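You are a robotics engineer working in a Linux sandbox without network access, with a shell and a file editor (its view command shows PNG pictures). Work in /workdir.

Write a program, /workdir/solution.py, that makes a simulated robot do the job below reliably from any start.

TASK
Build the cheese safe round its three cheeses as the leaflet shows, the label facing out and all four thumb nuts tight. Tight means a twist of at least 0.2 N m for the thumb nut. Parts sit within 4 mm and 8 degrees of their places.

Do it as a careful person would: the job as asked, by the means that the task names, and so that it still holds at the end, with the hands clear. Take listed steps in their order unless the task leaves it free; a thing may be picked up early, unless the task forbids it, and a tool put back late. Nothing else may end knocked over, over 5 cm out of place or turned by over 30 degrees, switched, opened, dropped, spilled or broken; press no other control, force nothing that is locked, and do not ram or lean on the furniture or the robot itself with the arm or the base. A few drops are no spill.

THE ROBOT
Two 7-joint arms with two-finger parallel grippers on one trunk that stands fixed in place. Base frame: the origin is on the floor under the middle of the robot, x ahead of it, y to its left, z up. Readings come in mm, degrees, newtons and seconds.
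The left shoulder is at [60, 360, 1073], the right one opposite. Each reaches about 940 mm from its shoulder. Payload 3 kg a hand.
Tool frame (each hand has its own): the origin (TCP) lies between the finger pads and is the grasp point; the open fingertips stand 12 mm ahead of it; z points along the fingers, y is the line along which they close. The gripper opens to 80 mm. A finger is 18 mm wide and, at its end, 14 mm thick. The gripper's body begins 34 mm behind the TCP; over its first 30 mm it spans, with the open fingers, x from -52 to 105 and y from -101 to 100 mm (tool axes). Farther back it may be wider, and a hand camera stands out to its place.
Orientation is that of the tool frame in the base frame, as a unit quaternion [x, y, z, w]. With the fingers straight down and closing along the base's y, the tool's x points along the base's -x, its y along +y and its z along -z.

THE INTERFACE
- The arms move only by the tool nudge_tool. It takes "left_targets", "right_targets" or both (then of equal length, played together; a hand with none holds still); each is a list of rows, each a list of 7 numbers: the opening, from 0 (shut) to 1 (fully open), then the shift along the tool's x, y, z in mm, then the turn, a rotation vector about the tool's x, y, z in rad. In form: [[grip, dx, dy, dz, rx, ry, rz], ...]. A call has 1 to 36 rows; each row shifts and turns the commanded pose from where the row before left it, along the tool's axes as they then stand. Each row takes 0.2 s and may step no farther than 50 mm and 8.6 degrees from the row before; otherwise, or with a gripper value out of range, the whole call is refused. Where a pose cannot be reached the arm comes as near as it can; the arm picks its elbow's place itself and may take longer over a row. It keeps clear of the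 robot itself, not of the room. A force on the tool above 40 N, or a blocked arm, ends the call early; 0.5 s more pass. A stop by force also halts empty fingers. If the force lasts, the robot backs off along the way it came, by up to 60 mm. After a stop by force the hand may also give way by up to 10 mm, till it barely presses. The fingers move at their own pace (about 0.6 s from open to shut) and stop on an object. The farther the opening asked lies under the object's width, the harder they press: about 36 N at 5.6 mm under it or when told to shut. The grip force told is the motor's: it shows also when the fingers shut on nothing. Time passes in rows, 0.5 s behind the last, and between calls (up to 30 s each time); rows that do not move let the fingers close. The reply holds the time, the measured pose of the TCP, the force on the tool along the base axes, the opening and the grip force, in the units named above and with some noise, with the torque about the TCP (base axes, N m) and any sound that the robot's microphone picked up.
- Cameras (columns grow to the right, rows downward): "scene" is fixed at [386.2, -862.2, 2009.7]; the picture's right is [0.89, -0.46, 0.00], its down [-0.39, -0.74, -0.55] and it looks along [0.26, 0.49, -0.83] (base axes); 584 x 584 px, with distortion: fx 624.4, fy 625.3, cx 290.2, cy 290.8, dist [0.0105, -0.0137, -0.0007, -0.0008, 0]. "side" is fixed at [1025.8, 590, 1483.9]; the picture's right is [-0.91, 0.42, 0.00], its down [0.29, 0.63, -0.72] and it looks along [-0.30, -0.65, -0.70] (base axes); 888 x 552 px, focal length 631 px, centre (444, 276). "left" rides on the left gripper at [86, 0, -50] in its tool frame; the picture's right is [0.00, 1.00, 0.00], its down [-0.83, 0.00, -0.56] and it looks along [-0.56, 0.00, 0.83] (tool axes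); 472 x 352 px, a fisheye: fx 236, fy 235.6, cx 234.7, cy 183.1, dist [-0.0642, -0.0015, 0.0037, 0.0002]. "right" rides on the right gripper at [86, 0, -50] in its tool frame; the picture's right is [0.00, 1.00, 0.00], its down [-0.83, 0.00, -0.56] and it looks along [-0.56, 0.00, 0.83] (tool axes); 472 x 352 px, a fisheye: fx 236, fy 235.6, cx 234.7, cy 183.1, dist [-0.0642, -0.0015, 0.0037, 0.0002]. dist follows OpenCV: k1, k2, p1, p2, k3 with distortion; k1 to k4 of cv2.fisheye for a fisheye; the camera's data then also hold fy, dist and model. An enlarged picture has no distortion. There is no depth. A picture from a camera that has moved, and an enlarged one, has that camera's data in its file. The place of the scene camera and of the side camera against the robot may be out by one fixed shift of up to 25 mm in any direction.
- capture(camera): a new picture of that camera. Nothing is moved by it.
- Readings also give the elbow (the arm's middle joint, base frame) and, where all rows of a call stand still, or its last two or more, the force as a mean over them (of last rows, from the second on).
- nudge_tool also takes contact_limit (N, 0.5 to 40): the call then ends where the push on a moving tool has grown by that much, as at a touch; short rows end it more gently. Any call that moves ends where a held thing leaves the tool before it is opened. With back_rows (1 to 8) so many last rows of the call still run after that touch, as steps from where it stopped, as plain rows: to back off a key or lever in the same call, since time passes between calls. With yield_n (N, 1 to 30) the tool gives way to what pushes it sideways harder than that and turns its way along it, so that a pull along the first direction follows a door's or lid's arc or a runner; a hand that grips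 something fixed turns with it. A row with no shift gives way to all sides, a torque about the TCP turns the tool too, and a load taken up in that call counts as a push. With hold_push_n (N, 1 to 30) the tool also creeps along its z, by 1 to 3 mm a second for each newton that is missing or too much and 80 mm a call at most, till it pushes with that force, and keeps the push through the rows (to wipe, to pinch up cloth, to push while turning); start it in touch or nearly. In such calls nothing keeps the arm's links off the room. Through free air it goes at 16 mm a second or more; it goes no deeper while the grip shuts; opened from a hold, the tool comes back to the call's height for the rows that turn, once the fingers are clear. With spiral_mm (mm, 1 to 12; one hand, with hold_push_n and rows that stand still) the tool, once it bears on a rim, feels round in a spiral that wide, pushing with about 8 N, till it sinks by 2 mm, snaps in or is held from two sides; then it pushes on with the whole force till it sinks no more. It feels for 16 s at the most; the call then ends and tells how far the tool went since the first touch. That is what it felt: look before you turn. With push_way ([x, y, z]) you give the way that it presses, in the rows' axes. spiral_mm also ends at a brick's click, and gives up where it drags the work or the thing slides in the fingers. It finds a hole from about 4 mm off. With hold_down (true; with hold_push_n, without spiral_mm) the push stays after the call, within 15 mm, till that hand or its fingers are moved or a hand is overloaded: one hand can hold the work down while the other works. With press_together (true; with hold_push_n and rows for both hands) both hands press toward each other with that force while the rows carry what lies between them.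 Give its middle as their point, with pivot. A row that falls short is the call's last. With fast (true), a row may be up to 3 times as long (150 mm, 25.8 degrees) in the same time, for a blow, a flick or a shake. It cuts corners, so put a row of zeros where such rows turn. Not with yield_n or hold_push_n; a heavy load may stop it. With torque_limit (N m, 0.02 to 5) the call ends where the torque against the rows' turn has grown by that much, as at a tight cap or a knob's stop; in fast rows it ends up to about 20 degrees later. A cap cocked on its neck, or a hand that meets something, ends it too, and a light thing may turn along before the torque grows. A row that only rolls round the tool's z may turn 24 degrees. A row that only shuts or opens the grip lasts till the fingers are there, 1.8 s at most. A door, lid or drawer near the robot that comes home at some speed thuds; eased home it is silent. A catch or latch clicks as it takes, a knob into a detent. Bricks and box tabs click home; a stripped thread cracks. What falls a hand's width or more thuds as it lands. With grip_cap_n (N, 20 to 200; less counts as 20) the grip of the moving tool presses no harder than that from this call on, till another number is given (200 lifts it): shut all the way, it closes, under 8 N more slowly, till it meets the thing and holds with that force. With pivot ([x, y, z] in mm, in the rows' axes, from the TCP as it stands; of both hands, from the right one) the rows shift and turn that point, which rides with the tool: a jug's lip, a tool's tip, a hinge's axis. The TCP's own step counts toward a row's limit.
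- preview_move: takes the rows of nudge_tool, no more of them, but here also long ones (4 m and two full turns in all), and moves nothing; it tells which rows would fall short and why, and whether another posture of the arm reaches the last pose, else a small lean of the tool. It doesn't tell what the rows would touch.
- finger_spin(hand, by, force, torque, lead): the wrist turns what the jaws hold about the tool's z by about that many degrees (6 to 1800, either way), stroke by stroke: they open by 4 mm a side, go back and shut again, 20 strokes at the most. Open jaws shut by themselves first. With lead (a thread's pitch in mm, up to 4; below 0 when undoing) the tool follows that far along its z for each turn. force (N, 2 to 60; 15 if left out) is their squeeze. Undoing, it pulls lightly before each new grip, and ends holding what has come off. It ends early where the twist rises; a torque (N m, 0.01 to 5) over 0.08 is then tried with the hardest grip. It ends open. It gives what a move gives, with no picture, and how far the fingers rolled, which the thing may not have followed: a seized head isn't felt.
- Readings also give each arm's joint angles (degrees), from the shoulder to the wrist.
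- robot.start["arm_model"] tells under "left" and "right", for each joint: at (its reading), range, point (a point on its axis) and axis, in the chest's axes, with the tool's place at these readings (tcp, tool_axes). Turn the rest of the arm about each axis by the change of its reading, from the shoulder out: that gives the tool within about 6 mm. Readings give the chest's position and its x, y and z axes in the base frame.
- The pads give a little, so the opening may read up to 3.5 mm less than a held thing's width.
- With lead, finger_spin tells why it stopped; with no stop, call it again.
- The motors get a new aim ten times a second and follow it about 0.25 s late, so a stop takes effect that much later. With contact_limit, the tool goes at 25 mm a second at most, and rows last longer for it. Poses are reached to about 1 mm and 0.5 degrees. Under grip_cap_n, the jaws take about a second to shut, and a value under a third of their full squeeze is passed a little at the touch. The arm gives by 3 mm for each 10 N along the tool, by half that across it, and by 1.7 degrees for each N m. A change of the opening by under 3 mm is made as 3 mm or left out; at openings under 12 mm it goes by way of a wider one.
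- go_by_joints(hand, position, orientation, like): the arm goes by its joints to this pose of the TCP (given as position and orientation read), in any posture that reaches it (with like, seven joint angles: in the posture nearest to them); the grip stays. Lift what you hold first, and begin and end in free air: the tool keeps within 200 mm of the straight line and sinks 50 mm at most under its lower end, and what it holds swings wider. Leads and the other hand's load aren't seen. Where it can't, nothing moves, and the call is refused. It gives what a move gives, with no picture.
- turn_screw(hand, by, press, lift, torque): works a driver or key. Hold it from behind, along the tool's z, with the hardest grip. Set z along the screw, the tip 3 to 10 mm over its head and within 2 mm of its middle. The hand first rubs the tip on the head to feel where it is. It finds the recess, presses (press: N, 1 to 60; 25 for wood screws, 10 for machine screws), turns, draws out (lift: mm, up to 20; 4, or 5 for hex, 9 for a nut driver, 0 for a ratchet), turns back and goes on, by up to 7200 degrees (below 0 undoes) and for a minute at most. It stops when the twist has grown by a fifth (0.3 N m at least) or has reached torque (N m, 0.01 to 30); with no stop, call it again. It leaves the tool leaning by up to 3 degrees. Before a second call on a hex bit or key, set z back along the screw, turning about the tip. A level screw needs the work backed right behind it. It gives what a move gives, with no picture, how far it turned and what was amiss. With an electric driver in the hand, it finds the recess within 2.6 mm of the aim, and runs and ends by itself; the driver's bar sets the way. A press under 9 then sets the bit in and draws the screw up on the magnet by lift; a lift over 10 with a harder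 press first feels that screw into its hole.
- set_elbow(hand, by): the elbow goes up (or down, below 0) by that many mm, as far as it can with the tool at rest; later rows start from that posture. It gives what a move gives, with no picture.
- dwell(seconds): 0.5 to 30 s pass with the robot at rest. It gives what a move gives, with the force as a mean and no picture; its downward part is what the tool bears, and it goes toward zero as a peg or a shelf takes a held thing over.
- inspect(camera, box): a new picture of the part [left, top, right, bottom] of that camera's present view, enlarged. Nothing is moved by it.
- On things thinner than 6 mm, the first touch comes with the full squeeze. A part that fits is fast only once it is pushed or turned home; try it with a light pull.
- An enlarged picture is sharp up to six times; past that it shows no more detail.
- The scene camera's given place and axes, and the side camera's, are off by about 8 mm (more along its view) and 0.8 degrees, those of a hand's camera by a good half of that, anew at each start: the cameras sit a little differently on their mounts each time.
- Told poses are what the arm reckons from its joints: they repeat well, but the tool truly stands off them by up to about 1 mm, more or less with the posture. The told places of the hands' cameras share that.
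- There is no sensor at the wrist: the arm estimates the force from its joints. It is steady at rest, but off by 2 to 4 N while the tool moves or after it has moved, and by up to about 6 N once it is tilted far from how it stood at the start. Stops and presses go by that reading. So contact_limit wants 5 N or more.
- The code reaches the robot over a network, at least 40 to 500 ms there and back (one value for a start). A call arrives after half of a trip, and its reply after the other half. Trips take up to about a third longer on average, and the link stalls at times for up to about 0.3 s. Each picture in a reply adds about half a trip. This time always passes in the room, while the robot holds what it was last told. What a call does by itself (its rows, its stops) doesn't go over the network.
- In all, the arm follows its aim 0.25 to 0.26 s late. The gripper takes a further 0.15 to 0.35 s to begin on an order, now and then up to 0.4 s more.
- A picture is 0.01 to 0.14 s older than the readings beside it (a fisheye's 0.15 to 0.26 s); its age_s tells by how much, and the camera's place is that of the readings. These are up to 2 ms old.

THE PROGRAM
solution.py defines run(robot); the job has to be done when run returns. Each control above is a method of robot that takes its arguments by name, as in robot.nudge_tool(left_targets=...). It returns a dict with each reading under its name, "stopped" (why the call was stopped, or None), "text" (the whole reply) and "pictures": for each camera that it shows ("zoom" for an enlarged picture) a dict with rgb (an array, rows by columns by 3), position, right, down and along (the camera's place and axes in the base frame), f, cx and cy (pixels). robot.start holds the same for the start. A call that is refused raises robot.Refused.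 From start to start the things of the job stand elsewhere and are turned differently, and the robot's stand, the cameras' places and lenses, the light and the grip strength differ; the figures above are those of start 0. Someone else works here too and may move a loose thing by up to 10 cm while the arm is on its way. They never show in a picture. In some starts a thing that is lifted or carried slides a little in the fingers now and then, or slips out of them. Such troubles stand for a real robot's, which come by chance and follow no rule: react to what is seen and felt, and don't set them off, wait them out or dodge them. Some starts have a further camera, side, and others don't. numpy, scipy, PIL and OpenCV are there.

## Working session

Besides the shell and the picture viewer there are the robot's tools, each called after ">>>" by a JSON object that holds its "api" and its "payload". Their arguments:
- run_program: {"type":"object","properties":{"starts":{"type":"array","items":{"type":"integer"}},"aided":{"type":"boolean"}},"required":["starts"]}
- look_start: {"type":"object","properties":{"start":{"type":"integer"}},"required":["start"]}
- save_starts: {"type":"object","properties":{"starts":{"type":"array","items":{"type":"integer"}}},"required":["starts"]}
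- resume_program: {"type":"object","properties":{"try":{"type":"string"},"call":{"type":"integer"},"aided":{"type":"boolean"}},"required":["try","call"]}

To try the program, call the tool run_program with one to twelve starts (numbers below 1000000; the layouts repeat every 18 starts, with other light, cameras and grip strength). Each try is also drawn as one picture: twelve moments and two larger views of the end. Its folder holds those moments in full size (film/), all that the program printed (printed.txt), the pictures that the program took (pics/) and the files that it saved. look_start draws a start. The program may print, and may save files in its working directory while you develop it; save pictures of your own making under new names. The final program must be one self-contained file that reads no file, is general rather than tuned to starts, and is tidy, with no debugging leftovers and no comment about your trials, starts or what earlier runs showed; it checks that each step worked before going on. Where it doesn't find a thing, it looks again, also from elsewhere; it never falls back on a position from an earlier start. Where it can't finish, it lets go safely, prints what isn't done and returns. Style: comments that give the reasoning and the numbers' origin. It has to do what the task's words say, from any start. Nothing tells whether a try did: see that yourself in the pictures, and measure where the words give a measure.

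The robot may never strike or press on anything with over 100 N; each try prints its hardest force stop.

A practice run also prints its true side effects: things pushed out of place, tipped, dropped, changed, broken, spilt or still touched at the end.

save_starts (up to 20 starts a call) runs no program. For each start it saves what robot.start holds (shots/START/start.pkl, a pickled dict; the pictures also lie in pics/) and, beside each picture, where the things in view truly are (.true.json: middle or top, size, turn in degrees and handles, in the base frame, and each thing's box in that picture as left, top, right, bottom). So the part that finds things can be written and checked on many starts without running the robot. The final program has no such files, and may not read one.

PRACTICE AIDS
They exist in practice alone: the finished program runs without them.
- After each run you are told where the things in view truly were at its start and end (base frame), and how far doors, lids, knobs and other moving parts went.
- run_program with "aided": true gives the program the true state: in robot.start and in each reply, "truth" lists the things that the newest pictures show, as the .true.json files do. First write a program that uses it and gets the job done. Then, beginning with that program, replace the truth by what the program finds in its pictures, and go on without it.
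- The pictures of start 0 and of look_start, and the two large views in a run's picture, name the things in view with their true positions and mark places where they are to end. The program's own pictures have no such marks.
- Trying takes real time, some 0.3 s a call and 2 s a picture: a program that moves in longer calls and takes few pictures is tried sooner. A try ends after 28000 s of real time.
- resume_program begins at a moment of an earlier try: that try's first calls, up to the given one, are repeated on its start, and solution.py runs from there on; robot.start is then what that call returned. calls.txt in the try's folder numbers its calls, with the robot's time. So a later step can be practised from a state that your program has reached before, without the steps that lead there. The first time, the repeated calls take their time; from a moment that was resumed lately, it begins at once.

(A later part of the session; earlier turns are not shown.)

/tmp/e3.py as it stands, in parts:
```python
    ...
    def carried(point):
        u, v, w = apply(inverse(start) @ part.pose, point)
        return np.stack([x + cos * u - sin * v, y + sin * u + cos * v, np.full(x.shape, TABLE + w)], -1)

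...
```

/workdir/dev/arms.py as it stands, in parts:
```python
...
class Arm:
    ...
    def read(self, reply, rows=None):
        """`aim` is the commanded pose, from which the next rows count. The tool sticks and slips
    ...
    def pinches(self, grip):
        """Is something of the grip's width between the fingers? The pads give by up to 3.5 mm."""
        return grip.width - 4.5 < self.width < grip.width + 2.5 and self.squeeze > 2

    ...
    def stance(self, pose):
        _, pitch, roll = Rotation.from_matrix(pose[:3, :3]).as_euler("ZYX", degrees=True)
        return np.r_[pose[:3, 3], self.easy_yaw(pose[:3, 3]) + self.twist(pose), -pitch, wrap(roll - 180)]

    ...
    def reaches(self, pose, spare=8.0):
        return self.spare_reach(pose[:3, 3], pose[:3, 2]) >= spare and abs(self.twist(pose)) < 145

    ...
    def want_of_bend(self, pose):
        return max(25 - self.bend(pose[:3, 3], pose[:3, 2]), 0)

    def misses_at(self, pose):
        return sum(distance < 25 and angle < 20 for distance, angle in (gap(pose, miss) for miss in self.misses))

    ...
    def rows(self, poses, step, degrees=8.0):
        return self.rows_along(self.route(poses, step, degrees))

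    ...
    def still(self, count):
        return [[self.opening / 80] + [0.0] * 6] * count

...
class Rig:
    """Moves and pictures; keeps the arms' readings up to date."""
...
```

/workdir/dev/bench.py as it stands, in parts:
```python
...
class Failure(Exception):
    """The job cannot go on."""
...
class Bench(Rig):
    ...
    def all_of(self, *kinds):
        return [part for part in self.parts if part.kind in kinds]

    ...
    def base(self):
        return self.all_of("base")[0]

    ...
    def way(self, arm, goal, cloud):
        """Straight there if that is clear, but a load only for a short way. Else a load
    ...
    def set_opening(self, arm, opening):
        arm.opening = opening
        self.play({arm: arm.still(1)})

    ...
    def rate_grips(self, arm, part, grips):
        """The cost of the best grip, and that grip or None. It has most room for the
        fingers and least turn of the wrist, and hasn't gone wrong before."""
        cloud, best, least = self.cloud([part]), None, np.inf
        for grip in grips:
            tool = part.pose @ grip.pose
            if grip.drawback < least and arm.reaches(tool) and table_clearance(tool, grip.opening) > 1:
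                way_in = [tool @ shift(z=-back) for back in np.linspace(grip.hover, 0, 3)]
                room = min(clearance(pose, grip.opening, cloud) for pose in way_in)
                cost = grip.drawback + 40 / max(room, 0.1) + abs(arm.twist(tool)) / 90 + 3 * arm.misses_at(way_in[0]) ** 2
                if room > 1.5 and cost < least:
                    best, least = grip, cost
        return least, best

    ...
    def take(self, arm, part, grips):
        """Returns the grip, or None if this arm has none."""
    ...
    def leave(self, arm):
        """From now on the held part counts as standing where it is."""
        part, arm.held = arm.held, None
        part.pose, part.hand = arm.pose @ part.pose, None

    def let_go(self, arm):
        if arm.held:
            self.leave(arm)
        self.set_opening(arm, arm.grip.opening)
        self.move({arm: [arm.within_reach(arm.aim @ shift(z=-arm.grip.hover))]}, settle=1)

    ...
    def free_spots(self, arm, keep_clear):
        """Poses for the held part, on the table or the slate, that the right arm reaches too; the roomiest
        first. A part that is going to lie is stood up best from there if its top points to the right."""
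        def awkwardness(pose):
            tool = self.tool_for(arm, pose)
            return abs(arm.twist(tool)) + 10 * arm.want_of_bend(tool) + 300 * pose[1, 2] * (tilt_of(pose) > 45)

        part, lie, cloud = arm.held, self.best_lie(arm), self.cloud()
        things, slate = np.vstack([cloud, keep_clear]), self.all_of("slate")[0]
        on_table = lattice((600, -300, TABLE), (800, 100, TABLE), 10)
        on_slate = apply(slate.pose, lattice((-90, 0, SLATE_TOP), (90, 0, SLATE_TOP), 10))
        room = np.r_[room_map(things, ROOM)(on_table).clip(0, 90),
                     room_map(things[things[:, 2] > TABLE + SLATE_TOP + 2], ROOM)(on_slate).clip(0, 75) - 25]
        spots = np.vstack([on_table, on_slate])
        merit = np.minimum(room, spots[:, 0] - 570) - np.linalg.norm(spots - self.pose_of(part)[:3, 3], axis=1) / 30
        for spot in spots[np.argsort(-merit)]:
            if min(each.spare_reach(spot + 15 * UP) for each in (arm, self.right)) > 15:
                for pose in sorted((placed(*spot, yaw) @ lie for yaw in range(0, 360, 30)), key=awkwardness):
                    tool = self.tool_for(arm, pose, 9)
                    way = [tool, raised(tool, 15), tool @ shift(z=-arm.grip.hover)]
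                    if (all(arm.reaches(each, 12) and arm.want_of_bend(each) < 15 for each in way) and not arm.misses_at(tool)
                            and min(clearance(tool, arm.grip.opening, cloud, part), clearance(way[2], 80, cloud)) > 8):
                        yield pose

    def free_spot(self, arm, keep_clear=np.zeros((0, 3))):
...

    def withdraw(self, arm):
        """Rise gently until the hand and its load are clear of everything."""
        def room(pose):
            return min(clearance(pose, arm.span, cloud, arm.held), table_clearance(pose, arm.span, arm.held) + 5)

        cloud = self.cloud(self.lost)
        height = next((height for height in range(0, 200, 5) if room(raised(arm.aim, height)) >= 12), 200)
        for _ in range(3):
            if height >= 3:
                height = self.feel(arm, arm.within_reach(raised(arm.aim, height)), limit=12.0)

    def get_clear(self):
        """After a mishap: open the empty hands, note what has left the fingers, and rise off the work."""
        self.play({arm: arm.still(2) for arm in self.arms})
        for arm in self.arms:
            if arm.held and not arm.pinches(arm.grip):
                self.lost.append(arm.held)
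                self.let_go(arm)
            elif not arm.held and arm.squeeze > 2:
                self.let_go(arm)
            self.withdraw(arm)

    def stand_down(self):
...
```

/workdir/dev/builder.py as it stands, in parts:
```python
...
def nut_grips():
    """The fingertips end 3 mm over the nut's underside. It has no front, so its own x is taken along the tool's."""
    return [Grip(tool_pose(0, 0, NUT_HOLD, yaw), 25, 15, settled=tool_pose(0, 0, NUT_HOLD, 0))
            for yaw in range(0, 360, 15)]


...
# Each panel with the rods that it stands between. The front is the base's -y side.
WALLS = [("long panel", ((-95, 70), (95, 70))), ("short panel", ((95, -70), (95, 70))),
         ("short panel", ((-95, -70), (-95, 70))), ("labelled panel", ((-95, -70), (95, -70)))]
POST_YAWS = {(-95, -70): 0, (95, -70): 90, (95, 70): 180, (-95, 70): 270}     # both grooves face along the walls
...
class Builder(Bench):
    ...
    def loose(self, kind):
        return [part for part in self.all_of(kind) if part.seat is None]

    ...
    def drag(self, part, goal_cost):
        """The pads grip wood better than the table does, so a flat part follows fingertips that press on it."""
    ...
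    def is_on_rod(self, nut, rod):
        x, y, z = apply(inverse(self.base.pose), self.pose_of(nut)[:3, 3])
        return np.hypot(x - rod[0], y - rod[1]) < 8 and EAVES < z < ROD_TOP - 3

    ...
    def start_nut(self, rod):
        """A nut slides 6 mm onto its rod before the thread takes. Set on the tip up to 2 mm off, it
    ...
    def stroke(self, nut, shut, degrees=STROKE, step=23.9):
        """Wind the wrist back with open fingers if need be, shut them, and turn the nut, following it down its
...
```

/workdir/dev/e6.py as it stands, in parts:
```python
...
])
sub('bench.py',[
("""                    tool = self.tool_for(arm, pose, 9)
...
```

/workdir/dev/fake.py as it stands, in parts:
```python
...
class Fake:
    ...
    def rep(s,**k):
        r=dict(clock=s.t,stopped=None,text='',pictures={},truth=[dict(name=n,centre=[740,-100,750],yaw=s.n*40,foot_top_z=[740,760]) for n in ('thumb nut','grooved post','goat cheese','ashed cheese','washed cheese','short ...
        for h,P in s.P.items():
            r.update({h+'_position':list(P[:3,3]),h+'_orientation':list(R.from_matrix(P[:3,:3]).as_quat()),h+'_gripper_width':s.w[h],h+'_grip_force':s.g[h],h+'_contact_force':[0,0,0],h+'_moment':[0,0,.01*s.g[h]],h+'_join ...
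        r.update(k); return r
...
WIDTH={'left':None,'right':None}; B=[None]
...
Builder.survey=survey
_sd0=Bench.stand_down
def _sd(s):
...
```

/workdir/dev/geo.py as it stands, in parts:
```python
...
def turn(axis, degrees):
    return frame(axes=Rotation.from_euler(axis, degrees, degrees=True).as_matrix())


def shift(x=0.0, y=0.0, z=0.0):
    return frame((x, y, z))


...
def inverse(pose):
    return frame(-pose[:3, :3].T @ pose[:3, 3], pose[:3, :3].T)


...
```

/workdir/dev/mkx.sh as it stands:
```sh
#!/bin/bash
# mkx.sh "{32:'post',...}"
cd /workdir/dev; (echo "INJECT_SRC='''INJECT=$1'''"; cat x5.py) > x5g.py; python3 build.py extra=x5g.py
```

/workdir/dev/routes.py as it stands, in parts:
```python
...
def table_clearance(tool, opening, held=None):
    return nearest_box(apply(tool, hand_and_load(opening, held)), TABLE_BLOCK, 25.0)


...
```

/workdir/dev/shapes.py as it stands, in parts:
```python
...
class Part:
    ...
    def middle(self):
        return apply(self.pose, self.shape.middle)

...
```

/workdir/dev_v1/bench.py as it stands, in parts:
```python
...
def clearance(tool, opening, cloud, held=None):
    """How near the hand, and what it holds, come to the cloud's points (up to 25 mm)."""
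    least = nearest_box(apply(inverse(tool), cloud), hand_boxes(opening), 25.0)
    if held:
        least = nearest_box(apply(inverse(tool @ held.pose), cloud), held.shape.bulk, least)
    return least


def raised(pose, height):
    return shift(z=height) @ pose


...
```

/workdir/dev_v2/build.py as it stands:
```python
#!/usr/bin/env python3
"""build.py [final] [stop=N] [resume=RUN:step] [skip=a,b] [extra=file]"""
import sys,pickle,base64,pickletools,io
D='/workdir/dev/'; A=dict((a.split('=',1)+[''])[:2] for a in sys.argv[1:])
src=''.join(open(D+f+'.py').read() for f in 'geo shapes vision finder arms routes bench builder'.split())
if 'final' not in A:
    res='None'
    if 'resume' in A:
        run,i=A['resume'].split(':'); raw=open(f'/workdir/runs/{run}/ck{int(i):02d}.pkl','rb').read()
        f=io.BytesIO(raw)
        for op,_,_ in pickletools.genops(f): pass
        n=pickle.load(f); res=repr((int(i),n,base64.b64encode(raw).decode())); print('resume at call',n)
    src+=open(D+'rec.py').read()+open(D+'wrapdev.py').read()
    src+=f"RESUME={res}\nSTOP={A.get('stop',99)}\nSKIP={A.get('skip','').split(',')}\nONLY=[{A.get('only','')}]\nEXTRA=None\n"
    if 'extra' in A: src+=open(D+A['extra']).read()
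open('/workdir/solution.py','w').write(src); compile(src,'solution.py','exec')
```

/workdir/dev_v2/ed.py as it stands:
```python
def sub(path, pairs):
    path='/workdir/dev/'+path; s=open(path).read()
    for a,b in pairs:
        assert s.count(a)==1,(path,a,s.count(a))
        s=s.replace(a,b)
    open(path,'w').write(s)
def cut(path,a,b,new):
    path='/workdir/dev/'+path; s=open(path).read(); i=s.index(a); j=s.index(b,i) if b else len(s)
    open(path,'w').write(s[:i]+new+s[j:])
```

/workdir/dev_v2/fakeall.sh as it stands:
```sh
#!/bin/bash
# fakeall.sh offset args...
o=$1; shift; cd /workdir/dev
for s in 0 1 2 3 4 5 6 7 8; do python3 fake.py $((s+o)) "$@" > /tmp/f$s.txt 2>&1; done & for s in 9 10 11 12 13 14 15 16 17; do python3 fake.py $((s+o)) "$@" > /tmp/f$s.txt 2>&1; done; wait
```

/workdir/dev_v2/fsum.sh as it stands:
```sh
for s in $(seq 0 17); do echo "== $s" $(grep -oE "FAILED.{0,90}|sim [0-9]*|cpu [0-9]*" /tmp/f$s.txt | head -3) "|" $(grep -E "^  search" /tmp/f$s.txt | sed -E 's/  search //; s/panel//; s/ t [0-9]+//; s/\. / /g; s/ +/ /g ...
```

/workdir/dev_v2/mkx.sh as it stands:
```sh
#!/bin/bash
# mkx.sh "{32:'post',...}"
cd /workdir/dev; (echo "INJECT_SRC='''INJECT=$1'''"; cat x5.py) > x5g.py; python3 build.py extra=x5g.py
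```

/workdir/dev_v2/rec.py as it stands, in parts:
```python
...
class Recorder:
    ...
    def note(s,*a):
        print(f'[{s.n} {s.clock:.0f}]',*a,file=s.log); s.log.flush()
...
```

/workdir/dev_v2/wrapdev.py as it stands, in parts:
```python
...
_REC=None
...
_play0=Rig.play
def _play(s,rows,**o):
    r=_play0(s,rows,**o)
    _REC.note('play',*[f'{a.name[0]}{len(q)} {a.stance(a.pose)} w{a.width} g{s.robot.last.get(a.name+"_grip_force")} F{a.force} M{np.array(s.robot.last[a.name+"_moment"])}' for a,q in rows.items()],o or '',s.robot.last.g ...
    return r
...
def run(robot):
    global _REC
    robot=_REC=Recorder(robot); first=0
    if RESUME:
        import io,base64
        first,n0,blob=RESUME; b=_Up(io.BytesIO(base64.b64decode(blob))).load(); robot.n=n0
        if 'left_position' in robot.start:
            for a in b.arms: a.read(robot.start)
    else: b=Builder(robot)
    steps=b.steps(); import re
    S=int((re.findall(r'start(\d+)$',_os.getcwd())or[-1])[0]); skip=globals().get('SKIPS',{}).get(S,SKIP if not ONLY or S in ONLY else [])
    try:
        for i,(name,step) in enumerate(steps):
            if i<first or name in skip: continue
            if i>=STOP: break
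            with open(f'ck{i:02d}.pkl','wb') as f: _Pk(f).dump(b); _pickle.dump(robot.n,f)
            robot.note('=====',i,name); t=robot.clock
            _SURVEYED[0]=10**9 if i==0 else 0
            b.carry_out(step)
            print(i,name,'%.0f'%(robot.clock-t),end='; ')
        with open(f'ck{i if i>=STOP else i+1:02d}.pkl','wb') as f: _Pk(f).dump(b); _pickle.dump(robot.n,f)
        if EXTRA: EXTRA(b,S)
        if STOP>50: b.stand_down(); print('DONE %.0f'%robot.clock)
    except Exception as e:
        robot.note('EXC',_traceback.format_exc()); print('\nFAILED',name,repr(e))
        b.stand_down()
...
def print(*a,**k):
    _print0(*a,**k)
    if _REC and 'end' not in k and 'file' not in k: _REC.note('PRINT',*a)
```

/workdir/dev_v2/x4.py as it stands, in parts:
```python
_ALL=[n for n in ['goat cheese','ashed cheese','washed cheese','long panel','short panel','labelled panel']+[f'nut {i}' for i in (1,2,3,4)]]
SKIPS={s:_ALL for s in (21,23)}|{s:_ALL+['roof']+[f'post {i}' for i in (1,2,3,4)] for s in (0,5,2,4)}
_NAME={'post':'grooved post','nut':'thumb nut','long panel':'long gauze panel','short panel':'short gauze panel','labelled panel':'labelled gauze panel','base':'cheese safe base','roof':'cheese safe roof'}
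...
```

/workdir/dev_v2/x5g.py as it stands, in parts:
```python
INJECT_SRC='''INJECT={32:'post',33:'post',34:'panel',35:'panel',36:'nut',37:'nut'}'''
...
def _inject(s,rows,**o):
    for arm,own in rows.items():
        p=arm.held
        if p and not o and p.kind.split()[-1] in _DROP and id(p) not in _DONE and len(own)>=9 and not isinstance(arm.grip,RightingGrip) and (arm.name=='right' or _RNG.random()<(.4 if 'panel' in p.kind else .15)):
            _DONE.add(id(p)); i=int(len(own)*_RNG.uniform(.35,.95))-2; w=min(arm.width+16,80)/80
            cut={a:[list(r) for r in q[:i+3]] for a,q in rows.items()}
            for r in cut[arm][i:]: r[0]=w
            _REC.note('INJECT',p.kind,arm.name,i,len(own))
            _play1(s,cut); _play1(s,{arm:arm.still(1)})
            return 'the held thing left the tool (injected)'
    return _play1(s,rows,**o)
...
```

```bash
cd /workdir/dev; cat rec.py; cat > e7.py <<'E'
exec(open('ed.py').read())
sub('bench.py',[
("""                    way = [tool, raised(tool, 15), tool @ shift(z=-arm.grip.hover)]
                    if (all(arm.reaches(each, 12) and arm.want_of_bend(each) < 15 for each in way) and not arm.misses_at(tool)
                            and min(clearance(tool, arm.grip.opening, cloud, part), clearance(way[2], 80, cloud)) > 8):
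                        yield pose
""","""                    way = [raised(tool, 15), *(tool @ shift(z=-back) for back in np.linspace(0, arm.grip.hover, 4))]
                    if not arm.misses_at(tool) and clearance(tool, arm.grip.opening, cloud, part) > 8 and all(
                            arm.reaches(each, 12) and arm.want_of_bend(each) < 15 and clearance(each, 80, cloud) > 8
                            for each in way):
                        yield pose
"""),
])
sub('wrapdev.py',[
("""def _play(s,rows,**o):
""","""_CAP=[1750]
def _play(s,rows,**o):
    if s.robot.clock>_CAP[0]: _CAP[0]=1e9; raise Failure('dev time cap')
"""),
])
E
python3 e7.py
cat > x5.py <<'E'

# ---- dev: drop injection
import re as _re
_S=int((_re.findall(r'start(\d+)$',_os.getcwd())or[-1])[0]); _RNG=np.random.default_rng(_S)
_CH=['goat cheese','ashed cheese','washed cheese']; _PA=['long panel','short panel','labelled panel']; _NU=[f'nut {i}' for i in (1,2,3,4)]; _PO=[f'post {i}' for i in (1,2,3,4)]
# plan: ({kind: which of them (in order of first taking) are dropped}, skipped steps)
PLANS={'pa':({'panel':(0,2)},['roof']+_NU),'pb':({'panel':(1,3)},['roof']+_NU),
       'cheese':({'cheese':(0,1,2),'post':(0,3)},_PA+['roof']+_NU),
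       'nut':({'nut':(0,1,2,3),'roof':(),'rack':(0,)},_PA),
       'drag':({'post':(1,2),'panel':(0,)},['roof']+_NU)}
exec(INJECT_SRC)
SKIPS={s:PLANS[k][1] for s,k in INJECT.items()}
_DROP=PLANS[INJECT[_S]][0] if _S in INJECT else {}; _DONE=set(); _SEEN={}; _HAND={}
_play1=Rig.play
def _inject(s,rows,**o):
    for arm,own in rows.items():
        p=arm.held
        if not p or o: continue
        k=p.kind.split()[-1]; seen=_SEEN.setdefault(k,[])
        if id(p) not in seen: seen.append(id(p)); _HAND[id(p)]='left' if arm.name=='left' and _RNG.random()<(.5 if k=='panel' else .3) else 'right'
        if seen.index(id(p)) in _DROP.get(k,()) and id(p) not in _DONE and len(own)>=8 and not isinstance(arm.grip,Makeshift) and arm.name in(_HAND[id(p)],'right'):
            _DONE.add(id(p)); i=max(int(len(own)*(_RNG.uniform(.3,.95) if arm.name=='left' else _RNG.uniform(.15,.6))),2)
            _REC.note('INJECT',p.kind,arm.name,i,len(own))
            _play1(s,{a:q[:i] for a,q in rows.items() if q[:i]})
            if k!='rack':
                cloud=s.cloud(); st=arm.stance(arm.aim); ang={'panel':14,'post':20}.get(k,70); opts=[]
                for up in (0,15,30,50):
                    for sg in _RNG.permutation([1,-1]):
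                        t=raised(arm.aim,up)@turn('x' if k=='panel' else 'y',sg*ang)
                        if clearance(t,arm.span+16,cloud,p)>8 and table_clearance(t,arm.span+16,p)>(22 if k in('panel','post') else 5) and arm.reaches(t,15) and (arm.want_of_bend(t)<12 or k=='panel'): opts.append((up,t))
                if opts: _play1(s,{arm:arm.rows([raised(arm.aim,opts[0][0]),opts[0][1]],20)})
            arm.opening=min(arm.width+20,80); _play1(s,{arm:arm.still(3)})
            return 'the held thing left the tool (injected)'
    return _play1(s,rows,**o)
Rig.play=_inject
if INJECT.get(_S)=='nut':
    def _sn(s,rod):
        arm=s.right; nut=next((n for n in s.loose('nut') if s.is_on_rod(n,rod)),None)
        if nut is None or not (arm.held or s.take(arm,nut,nut_grips())): nut=s.start_nut(rod)
        s.leave(arm); s.stroke(nut,22.); s.let_go(arm); nut.seat=inverse(s.base.pose)@nut.pose
    Builder.set_nut=_sn
if INJECT.get(_S)=='drag':
    def _pull(s,part,d):
        aim=part.middle[:2]+d
        try: s.drag(part,lambda carried,yaws:20*(np.linalg.norm(carried(part.shape.middle)[...,:2]-aim,axis=-1)-8).clip(0))
        except Failure as e: print('DRAGTEST',e)
        _REC.note('DRAGGED',part.kind,'aim',aim,'got',part.middle)
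    _pr0,_fb0=Builder.park_roof,Builder.fetch_base; _ONCE=set()
    def _pr(s):
        if 'roof' not in _ONCE: _ONCE.add('roof'); _pull(s,s.all_of('roof')[0],(-35,-20))
        _pr0(s)
    def _fb(s):
        if 'base' not in _ONCE: _ONCE.add('base'); _pull(s,s.base,(-15,-40))
        _fb0(s)
    Builder.park_roof,Builder.fetch_base=_pr,_fb
E
bash mkx.sh "{38:'pa',39:'pb',40:'pa',41:'pb',42:'pa',43:'pb',44:'cheese',45:'cheese',46:'nut',47:'drag'}"
for s in 38 39 44 46 47; do python3 fake.py $s clear > /tmp/g$s.txt 2>&1 & if (( $(jobs -r | wc -l) >= 2 )); then wait -n; fi; done; wait; for s in 38 39 44 46 47; do echo == $s; cut -c1-300 /tmp/g$s.txt | grep -v "^$\|RANGE" | tail -22; grep -h "INJECT\|DRAG" /tmp/fake_start$s/log.txt; done
```

```text
# ---------------------------------------------------------------- dev wrapper
import pickle as _pickle, time as _time, traceback as _traceback
class Recorder:
    def __init__(s, robot):
        s._r=robot; s.start=robot.start; s.Refused=robot.Refused; s.n=0; s.clock=robot.start.get('clock',0)
        s.f=open('record.pkl','wb'); s.log=open('log.txt','w'); s._dump('start',{},robot.start)
    def _dump(s,name,kw,r):
        if isinstance(r,dict):
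            r=dict(r); r['pictures']={c:{**{k:v for k,v in p.items() if k!='rgb'},'png':cv2.imencode('.png',p['rgb'])[1]} for c,p in r.get('pictures',{}).items()}
        _pickle.dump((name,kw,r),s.f); s.f.flush()
    def note(s,*a):
        print(f'[{s.n} {s.clock:.0f}]',*a,file=s.log); s.log.flush()
    def __getattr__(s,name):
        def call(**kw):
            try: r=getattr(s._r,name)(**kw)
            except s.Refused as e:
                s.n+=1; s._dump(name,kw,str(e)); s.note('REFUSED',name,e); raise
            s.n+=1; s.clock=r.get('clock',s.clock); s._dump(name,kw,r); s.last=r
            if r.get('stopped'): s.note('stopped',name,r['stopped'][:110])
            return r
        return call
== 38
0 look round 0; 1 clear the roof out of the way 22; 2 bring the base within reach 0; 3 rack 25; 4 slide the base to the work place 16; 5 goat cheese 22; 6 ashed cheese 20; 7 washed cheese 24; 8 post 1 40; 9 post 2 52; 10 post 3 55; 11 post 4 55; Starting the step again: the held thing left the tool 
  search long panel [ 803. -360.  743.] yaw -90 tilt 14 t 380
FAILED long panel Failure("the long panel can't be taken where it is")
sim 385.99999999999955 moves 168 pics 52 cpu 6.088139533996582
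{'roof': [446.0, 0.0, 0.0], 'rack': [668.0, 344.0, 237.0], 'cheese': [1545.0, 1132.0, 662.0], 'post': [4123.0, 1650.0, 1421.0], 'panel': [888.0, 0.0, 0.0]}
 Traceback (most recent call last):
  File "solution.py", line 2793, in run
    b.carry_out(step)
    ~~~~~~~~~~~^^^^^^
  File "solution.py", line 2014, in carry_out
    step()
    ~~~~^^
  File "solution.py", line 2520, in set_panel
    arm, panel = self.right, self.fetch_panel(kind)
                             ~~~~~~~~~~~~~~~~^^^^^^
  File "solution.py", line 2458, in fetch_panel
    raise Failure(f"the {kind} can't be taken where it is")
sol.Failure: the long panel can't be taken where it is
[225 380] 
[219 370] INJECT long panel right 13 24
== 39
0 look round 0; 1 clear the roof out of the way 21; 2 bring the base within reach 14; 3 rack 28; 4 slide the base to the work place 15; 5 goat cheese 21; 6 ashed cheese 20; 7 washed cheese 23; 8 post 1 39; 9 post 2 40; 10 post 3 53; 11 post 4 53; 12 long panel 67; Starting the step again: the held t
  search short panel [681.  61. 743.] yaw -82 tilt 11 t 417
  !! close right short panel -2.3 -0.7 [694.  43. 854. 278.   1. -11.] nut
13 short panel 71; 14 short panel 64; Starting the step again: the held thing left the tool (injected).
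  search labelled panel [ 711. -179.  743.] yaw -95 tilt 14 t 567
FAILED labelled panel Failure("the labelled panel can't be taken where it is")
sim 573.4999999999997 moves 243 pics 83 cpu 10.154100894927979
{'roof': [362.0, 0.0, 0.0], 'rack': [617.0, 430.0, 282.0], 'cheese': [1401.0, 1200.0, 715.0], 'post': [3241.0, 1664.0, 1259.0], 'panel': [3508.0, 1606.0, 666.0]}
 Traceback (most recent call last):
  File "solution.py", line 2793, in run
    b.carry_out(step)
    ~~~~~~~~~~~^^^^^^
  File "solution.py", line 2014, in carry_out
    step()
    ~~~~^^
  File "solution.py", line 2520, in set_panel
    arm, panel = self.right, self.fetch_panel(kind)
                             ~~~~~~~~~~~~~~~~^^^^^^
  File "solution.py", line 2458, in fetch_panel
    raise Failure(f"the {kind} can't be taken where it is")
sol.Failure: the labelled panel can't be taken where it is
[339 567] 
[239 406] INJECT short panel left 20 31
[333 558] INJECT labelled panel right 9 22
== 44
  search goat cheese [ 687. -234.  762.] yaw 90 tilt 90 t 102
  search goat cheese [ 770. -250.  755.] yaw 0 tilt 0 t 122
  !! close right goat cheese 0.0 25.0 [ 668. -410.  785.   89.   -0.    0.] rack
5 goat cheese 71; Starting the step again: the held thing left the tool (injected).
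  search ashed cheese [ 662. -393.  787.] yaw -91 tilt 90 t 169
FAILED ashed cheese Failure('no ashed cheese can be taken where it is')
sim 175.9 moves 84 pics 23 cpu 5.876057863235474
{'roof': [419.0, 0.0, 0.0], 'rack': [630.0, 445.0, 294.0], 'cheese': [876.0, 571.0, 334.0]}
 Traceback (most recent call last):
  File "solution.py", line 2793, in run
    b.carry_out(step)
    ~~~~~~~~~~~^^^^^^
  File "solution.py", line 2014, in carry_out
    step()
    ~~~~^^
  File "solution.py", line 2338, in set_cheese
    self.fetch(kind, cheese_grips(kind))
    ~~~~~~~~~~^^^^^^^^^^^^^^^^^^^^^^^^^^
  File "solution.py", line 2223, in fetch
    raise Failure(f"no {kind} can be taken where it is")
sol.Failure: no ashed cheese can be taken where it is
[108 169] 
[57 89] INJECT goat cheese right 4 20
[102 158] INJECT ashed cheese right 10 18
== 46
0 look round 0; 1 clear the roof out of the way 21; 2 bring the base within reach 0; Starting the step again: the held thing left the tool (injected).
  search rack [ 810. -238.  754.] yaw -102 tilt 0 t 37
  !! close right rack -3.2 15.0 [ 782. -316.  780.  168.   -0.    0.] base
3 rack 38; 4 slide the base to the work place 16; 5 goat cheese 21; 6 ashed cheese 20; 7 washed cheese 24; 8 post 1 39; 9 post 2 36; 10 post 3 55; 11 post 4 54; 16 roof 29; Starting the step again: the held thing left the tool (injected).
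  search nut [ 721. -212.  749.] yaw 0 tilt 0 t 370
17 nut 1 59; Starting the step again: the held thing left the tool (injected).
  search nut [ 713. -156.  749.] yaw 0 tilt 0 t 430
18 nut 2 49; Starting the step again: the held thing left the tool (injected).
  search nut [ 722. -202.  749.] yaw 0 tilt 0 t 481
19 nut 3 63; Starting the step again: the held thing left the tool (injected).
  search nut [730. -60. 749.] yaw 0 tilt 0 t 561
20 nut 4 68; DONE 598
sim 597.8999999999995 moves 270 pics 85 cpu 11.53192949295044
{'roof': [793.0, 385.0, 317.0], 'rack': [793.0, 388.0, 212.0], 'cheese': [1510.0, 1179.0, 614.0], 'post': [3933.0, 1916.0, 1688.0], 'nut': [3215.0, 1917.0, 1412.0]}
[20 28] INJECT rack right 16 30
[215 362] INJECT nut right 14 34
[251 422] INJECT nut right 12 29
[281 471] INJECT nut right 21 44
[331 555] INJECT nut right 5 29
== 47
  !! close left post -2.5 25.0 [671.  81. 806. 120.  25.   0.] labelled panel
  !! close left post -0.5 25.0 [671.  81. 830. 120.  25.   0.] labelled panel
  search post [660. 100. 753.] yaw -90 tilt 90 t 317
10 post 3 92; 11 post 4 54; Starting the step again: the held thing left the tool (injected).
  search long panel [ 792. -220.  743.] yaw -89 tilt 14 t 474
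FAILED long panel Failure("the long panel can't be taken where it is")
sim 480.7999999999995 moves 212 pics 56 cpu 18.953452587127686
{'roof': [329.0, 0.0, 0.0], 'rack': [668.0, 327.0, 187.0], 'cheese': [1520.0, 1129.0, 669.0], 'post': [4265.0, 2088.0, 1417.0], 'panel': [746.0, 51.0, 0.0]}
 Traceback (most recent call last):
  File "solution.py", line 2793, in run
    b.carry_out(step)
    ~~~~~~~~~~~^^^^^^
  File "solution.py", line 2014, in carry_out
    step()
    ~~~~^^
  File "solution.py", line 2520, in set_panel
    arm, panel = self.right, self.fetch_panel(kind)
                             ~~~~~~~~~~~~~~~~^^^^^^
  File "solution.py", line 2458, in fetch_panel
    raise Failure(f"the {kind} can't be taken where it is")
sol.Failure: the long panel can't be taken where it is
[286 474] 
[6 14] DRAGGED roof aim [ 808. -466.] got [ 813. -466.  757.]
[27 54] DRAGGED base aim [ 829. -152.] got [ 834. -152.  823.]
[122 216] INJECT post right 13 28
[171 290] INJECT post left 9 10
[280 466] INJECT long panel right 5 23
```

```bash
cd /workdir/dev; python3 - <<'E'
s=open('fake.py').read()
s=s.replace("_sd0=Bench.stand_down","""_pl0=Rig.play
def _pl(s,rows,**o):
    r=_pl0(s,rows,**o)
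    if r and 'injected' in r:
        for a in rows:
            if a.held: FELL.add(a.held); WIDTH[a.name]=None
    return r
Rig.play=_pl
_sd0=Bench.stand_down""",1)
open('fake.py','w').write(s)
E
for s in 38 39 40 41 42 43 44 45 46 47; do python3 fake.py $s clear > /tmp/g$s.txt 2>&1 & if (( $(jobs -r | wc -l) >= 2 )); then wait -n; fi; done; wait; for s in 38 39 40 41 42 43 44 45 46 47; do echo == $s; grep -oE "search.*|!!.*|FAILED.*|sim [0-9]*|cpu [0-9]*" /tmp/g$s.txt | cut -c1-110 | head -24 | tr '\n' ';' | sed 's/search//g; s/  */ /g'; echo; done
```

```text
== 38
 long panel [ 856. -308. 743.] yaw -88 tilt 90 t 380;FAILED long panel Failure('the long panel can be neither taken nor slid where it is');sim 385;cpu 7;
== 39
 short panel [637. 120. 743.] yaw -72 tilt 90 t 417; short panel [587. 120. 743.] yaw -52 tilt 90 t 434;!! joints left wrist [3, 48, 23, 94, -97, 1, 25] [695, -22, 868, 87, -28, -35] short panel; labelled panel [ 759. -157. 743.] yaw -90 tilt 90 t 605; labelled panel [609. 43. 743.] yaw 150 tilt 90 t 692;!! preview short left;sim 765;cpu 44;
== 40
 long panel [ 876. -422. 743.] yaw -94 tilt 90 t 343; long panel [616. 68. 743.] yaw -34 tilt 90 t 443;!! preview short left; short panel [690. 76. 743.] yaw -22 tilt 90 t 601; short panel [590. 76. 743.] yaw 128 tilt 90 t 620;!! joints left wrist [1, 42, 18, 100, -84, -6, 13] [709, 43, 893, 87, -28, -35] short panel;sim 755;cpu 35;
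== 41
 short panel [ 791. -197. 743.] yaw -131 tilt 90 t 436; short panel [591. 63. 743.] yaw 129 tilt 90 t 538; labelled panel [783. -97. 743.] yaw -76 tilt 90 t 709; labelled panel [603. 93. 743.] yaw 144 tilt 90 t 737;!! preview short left;sim 811;cpu 54;
== 42
 long panel [ 791. -171. 743.] yaw -86 tilt 90 t 382; long panel [611. 49. 743.] yaw 144 tilt 90 t 477;!! preview short left; short panel [642. 139. 743.] yaw -61 tilt 90 t 636; short panel [582. 139. 743.] yaw 149 tilt 90 t 658;!! preview short left;sim 799;cpu 48;
== 43
 short panel [ 746. -247. 743.] yaw -103 tilt 90 t 429; short panel [596. 43. 743.] yaw -33 tilt 90 t 527;!! preview short left; labelled panel [711. 18. 743.] yaw -45 tilt 90 t 680; labelled panel [601. 58. 743.] yaw 125 tilt 90 t 721;!! preview short left;sim 793;cpu 45;
== 44
!! close right None -5.0 25.0 [ 687. -210. 821. 270. 70. -0.] post;!! close right None -24.3 25.0 [ 687. -186. 830. 270. 70. -0.] post; goat cheese [ 717. -271. 755.] yaw 71 tilt 180 t 102; goat cheese [ 770. -280. 762.] yaw -90 tilt 90 t 124; goat cheese [ 770. -270. 755.] yaw 0 tilt 0 t 141;!! close right goat cheese 0.0 25.0 [ 668. -410. 785. 269. 0. -0.] rack; ashed cheese [ 804. -449. 758.] yaw 36 tilt 103 t 186;!! reach/twist right [ 813. -461. 824. 306. -18. 0.] 88.15048128637648;!! out of reach right [ 812.83 -460.55 824.28 305.54 -18. 0. ]; ashed cheese [ 760. -280. 764.] yaw 0 tilt 0 t 207; washed cheese [ 706. -253. 758.] yaw -63 tilt 180 t 255; washed cheese [ 800. -260. 762.] yaw -60 tilt 90 t 276; washed cheese [ 800. -260. 758.] yaw 0 tilt 0 t 293;!! preview short right; post [745. 1. 753.] yaw -59 tilt 90 t 340; post [730. -40. 805.] yaw 0 tilt 0 t 362; post [ 790. -231. 753.] yaw 171 tilt 90 t 534;!! joints right wrist [18, 41, -8, 105, -7, 1, 16] [788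, -217, 865, 184, -34, 0] post; post [ 800. -240. 805.] yaw 0 tilt 0 t 560;sim 601;cpu 54;
== 45
!! close right None -1.1 25.0 [ 713. -229. 861. 267. 70. -0.] labelled panel; goat cheese [ 770. -286. 755.] yaw 151 tilt 180 t 84;!! preview short right;!! preview short right;!! preview short right;!! preview short right;!! preview short right;!! preview short right;!! preview short right; goat cheese [ 760. -240. 762.] yaw -60 tilt 90 t 107; goat cheese [ 770. -230. 755.] yaw 0 tilt 0 t 125; ashed cheese [ 789. -234. 758.] yaw -148 tilt 103 t 174;!! preview short right;!! preview short right; ashed cheese [ 780. -250. 764.] yaw 0 tilt 0 t 198; washed cheese [ 821. -306. 758.] yaw 108 tilt 180 t 251;!! preview short right;!! preview short right;!! preview short right;!! preview short right;!! preview short right;!! preview short right;!! preview short right;!! preview short right;
== 46
 rack [ 787. -366. 754.] yaw 5 tilt 0 t 37; nut [ 711. -194. 752.] yaw -48 tilt 90 t 373; nut [ 780. -200. 749.] yaw 0 tilt 0 t 392; nut [ 730. -199. 749.] yaw 154 tilt 180 t 453;!! preview short right;!! joints right miss [40, 81, -114, 43, 89, 135, 119] [706, -203, 1066, 379, -25, 0] ;!! reach/twist right [ 753. -191. 804. 379. -25. 0.] 140.1323165534252;!! out of reach right [ 753.11 -190.91 804.11 378.84 -25. 0. ];!! joints right miss [35, 98, -96, 35, 91, 111, 119] [745, -194, 786, 379, -25, 0] ;!! joints right miss [37, 98, -95, 37, 90, 111, 119] [743, -194, 782, 379, -25, 0] ;!! joints right miss [42, 99, -94, 47, 89, 110, 119] [733, -198, 773, 379, -25, 0] nut;!! preview short right;!! preview short right;!! preview short right;!! preview short right;!! preview short right;!! preview short right;!! preview short right;!! preview short right;!! preview short right;!! preview short right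;!! preview short right;!! preview short right;!! preview short right;
== 47
 roof [ 813. -466. 757.] yaw -96 tilt 0 t 14; base [ 834. -152. 823.] yaw -99 tilt 0 t 54; post [737. -57. 753.] yaw -119 tilt 90 t 225; post [ 760. -100. 753.] yaw -90 tilt 90 t 244; post [ 760. -160. 805.] yaw 0 tilt 0 t 262;!! preview short right; post [599. 111. 753.] yaw 158 tilt 90 t 317; post [ 750. -110. 753.] yaw -60 tilt 90 t 340; post [ 623. -156. 813.] yaw 0 tilt 0 t 361; long panel [ 825. -179. 743.] yaw -74 tilt 90 t 499; long panel [605. 61. 743.] yaw 146 tilt 90 t 598;!! preview short left;sim 861;cpu 41;
```

```bash
cd /workdir/dev; cat > e8.py <<'E'
exec(open('ed.py').read())
sub('bench.py',[
("""            tool = part.pose @ grip.pose
            if grip.drawback < least and arm.reaches(tool) and table_clearance(tool, grip.opening) > 1:
                way_in = [tool @ shift(z=-back) for back in np.linspace(grip.hover, 0, 3)]
                room =""","""            tool = part.pose @ grip.pose
            way_in = [tool @ shift(z=-back) for back in np.linspace(grip.hover, 0, 3)]
            if (grip.drawback < least and arm.reaches(tool) and arm.reaches(way_in[0], 2)
                    and table_clearance(tool, grip.opening) > 1):
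                room ="""),
("""    def withdraw(self, arm):
        \"\"\"Rise gently until the hand and its load are clear of everything.\"\"\"""",
"""    def withdraw(self, arm, least=0):
        \"\"\"Rise gently, by `least` mm or more, until the hand and its load are clear of everything.\"\"\""""),
("""        height = next((height for height in range(0, 200, 5) if""","""        height = next((height for height in range(least, 200, 5) if"""),
("""            if arm.held and not arm.pinches(arm.grip):
                self.lost.append(arm.held)
                self.let_go(arm)
            elif not arm.held and arm.squeeze > 2:
                self.let_go(arm)
            self.withdraw(arm)
""","""            is_open = arm.squeeze <= 2
            if arm.held and not arm.pinches(arm.grip):
                self.lost.append(arm.held)
                self.leave(arm)
                is_open = False
            if arm.held or is_open:
                self.withdraw(arm)
            else:
                self.set_opening(arm, arm.grip.opening)
                self.withdraw(arm, int(arm.grip.hover))
"""),
])
E
python3 e8.py; python3 build.py; bash fakeall.sh 0 clear; bash fsum.sh 3 2 | cut -c1-200
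```

```text
== 0 sim 1060 cpu 13 |
== 1 sim 1068 cpu 13 |
== 2 sim 1063 cpu 14 |
== 3 sim 1050 cpu 14 |
== 4 sim 1024 cpu 14 |
== 5 sim 1082 cpu 15 |
== 6 sim 1082 cpu 14 |
== 7 sim 1049 cpu 13 |
== 8 sim 1062 cpu 15 |
== 9 sim 1055 cpu 13 |
== 10 sim 1060 cpu 13 |
== 11 sim 1040 cpu 13 |
== 12 sim 1108 cpu 15 |
== 13 sim 1072 cpu 15 |
== 14 sim 1042 cpu 14 |
== 15 sim 1041 cpu 14 |
== 16 sim 1049 cpu 13 |
== 17 sim 1065 cpu 15 |
```

```bash
cd /workdir/dev; bash mkx.sh "{38:'pa',39:'pb',40:'pa',41:'pb',42:'pa',43:'pb',44:'cheese',45:'cheese',46:'nut',47:'drag'}"; python3 fake.py 41 | tail -4 | cut -c1-200
```

```text
RANGE left [-100, -56, -98, 44, -164, 9, -109] [101, 99, 157, 153, 125, 112, 96]
RANGE right [-53, 2, -31, 39, -54, 27, -137] [44, 80, 56, 128, 15, 86, 108]
{'roof': [407.0, 0.0, 0.0], 'rack': [800.0, 594.0, 496.0], 'cheese': [1602.0, 1148.0, 670.0], 'post': [4040.0, 1640.0, 1412.0], 'panel': [4895.0, 2780.0, 1494.0], 'nut': [1532.0, 303.0, 0.0]}
```

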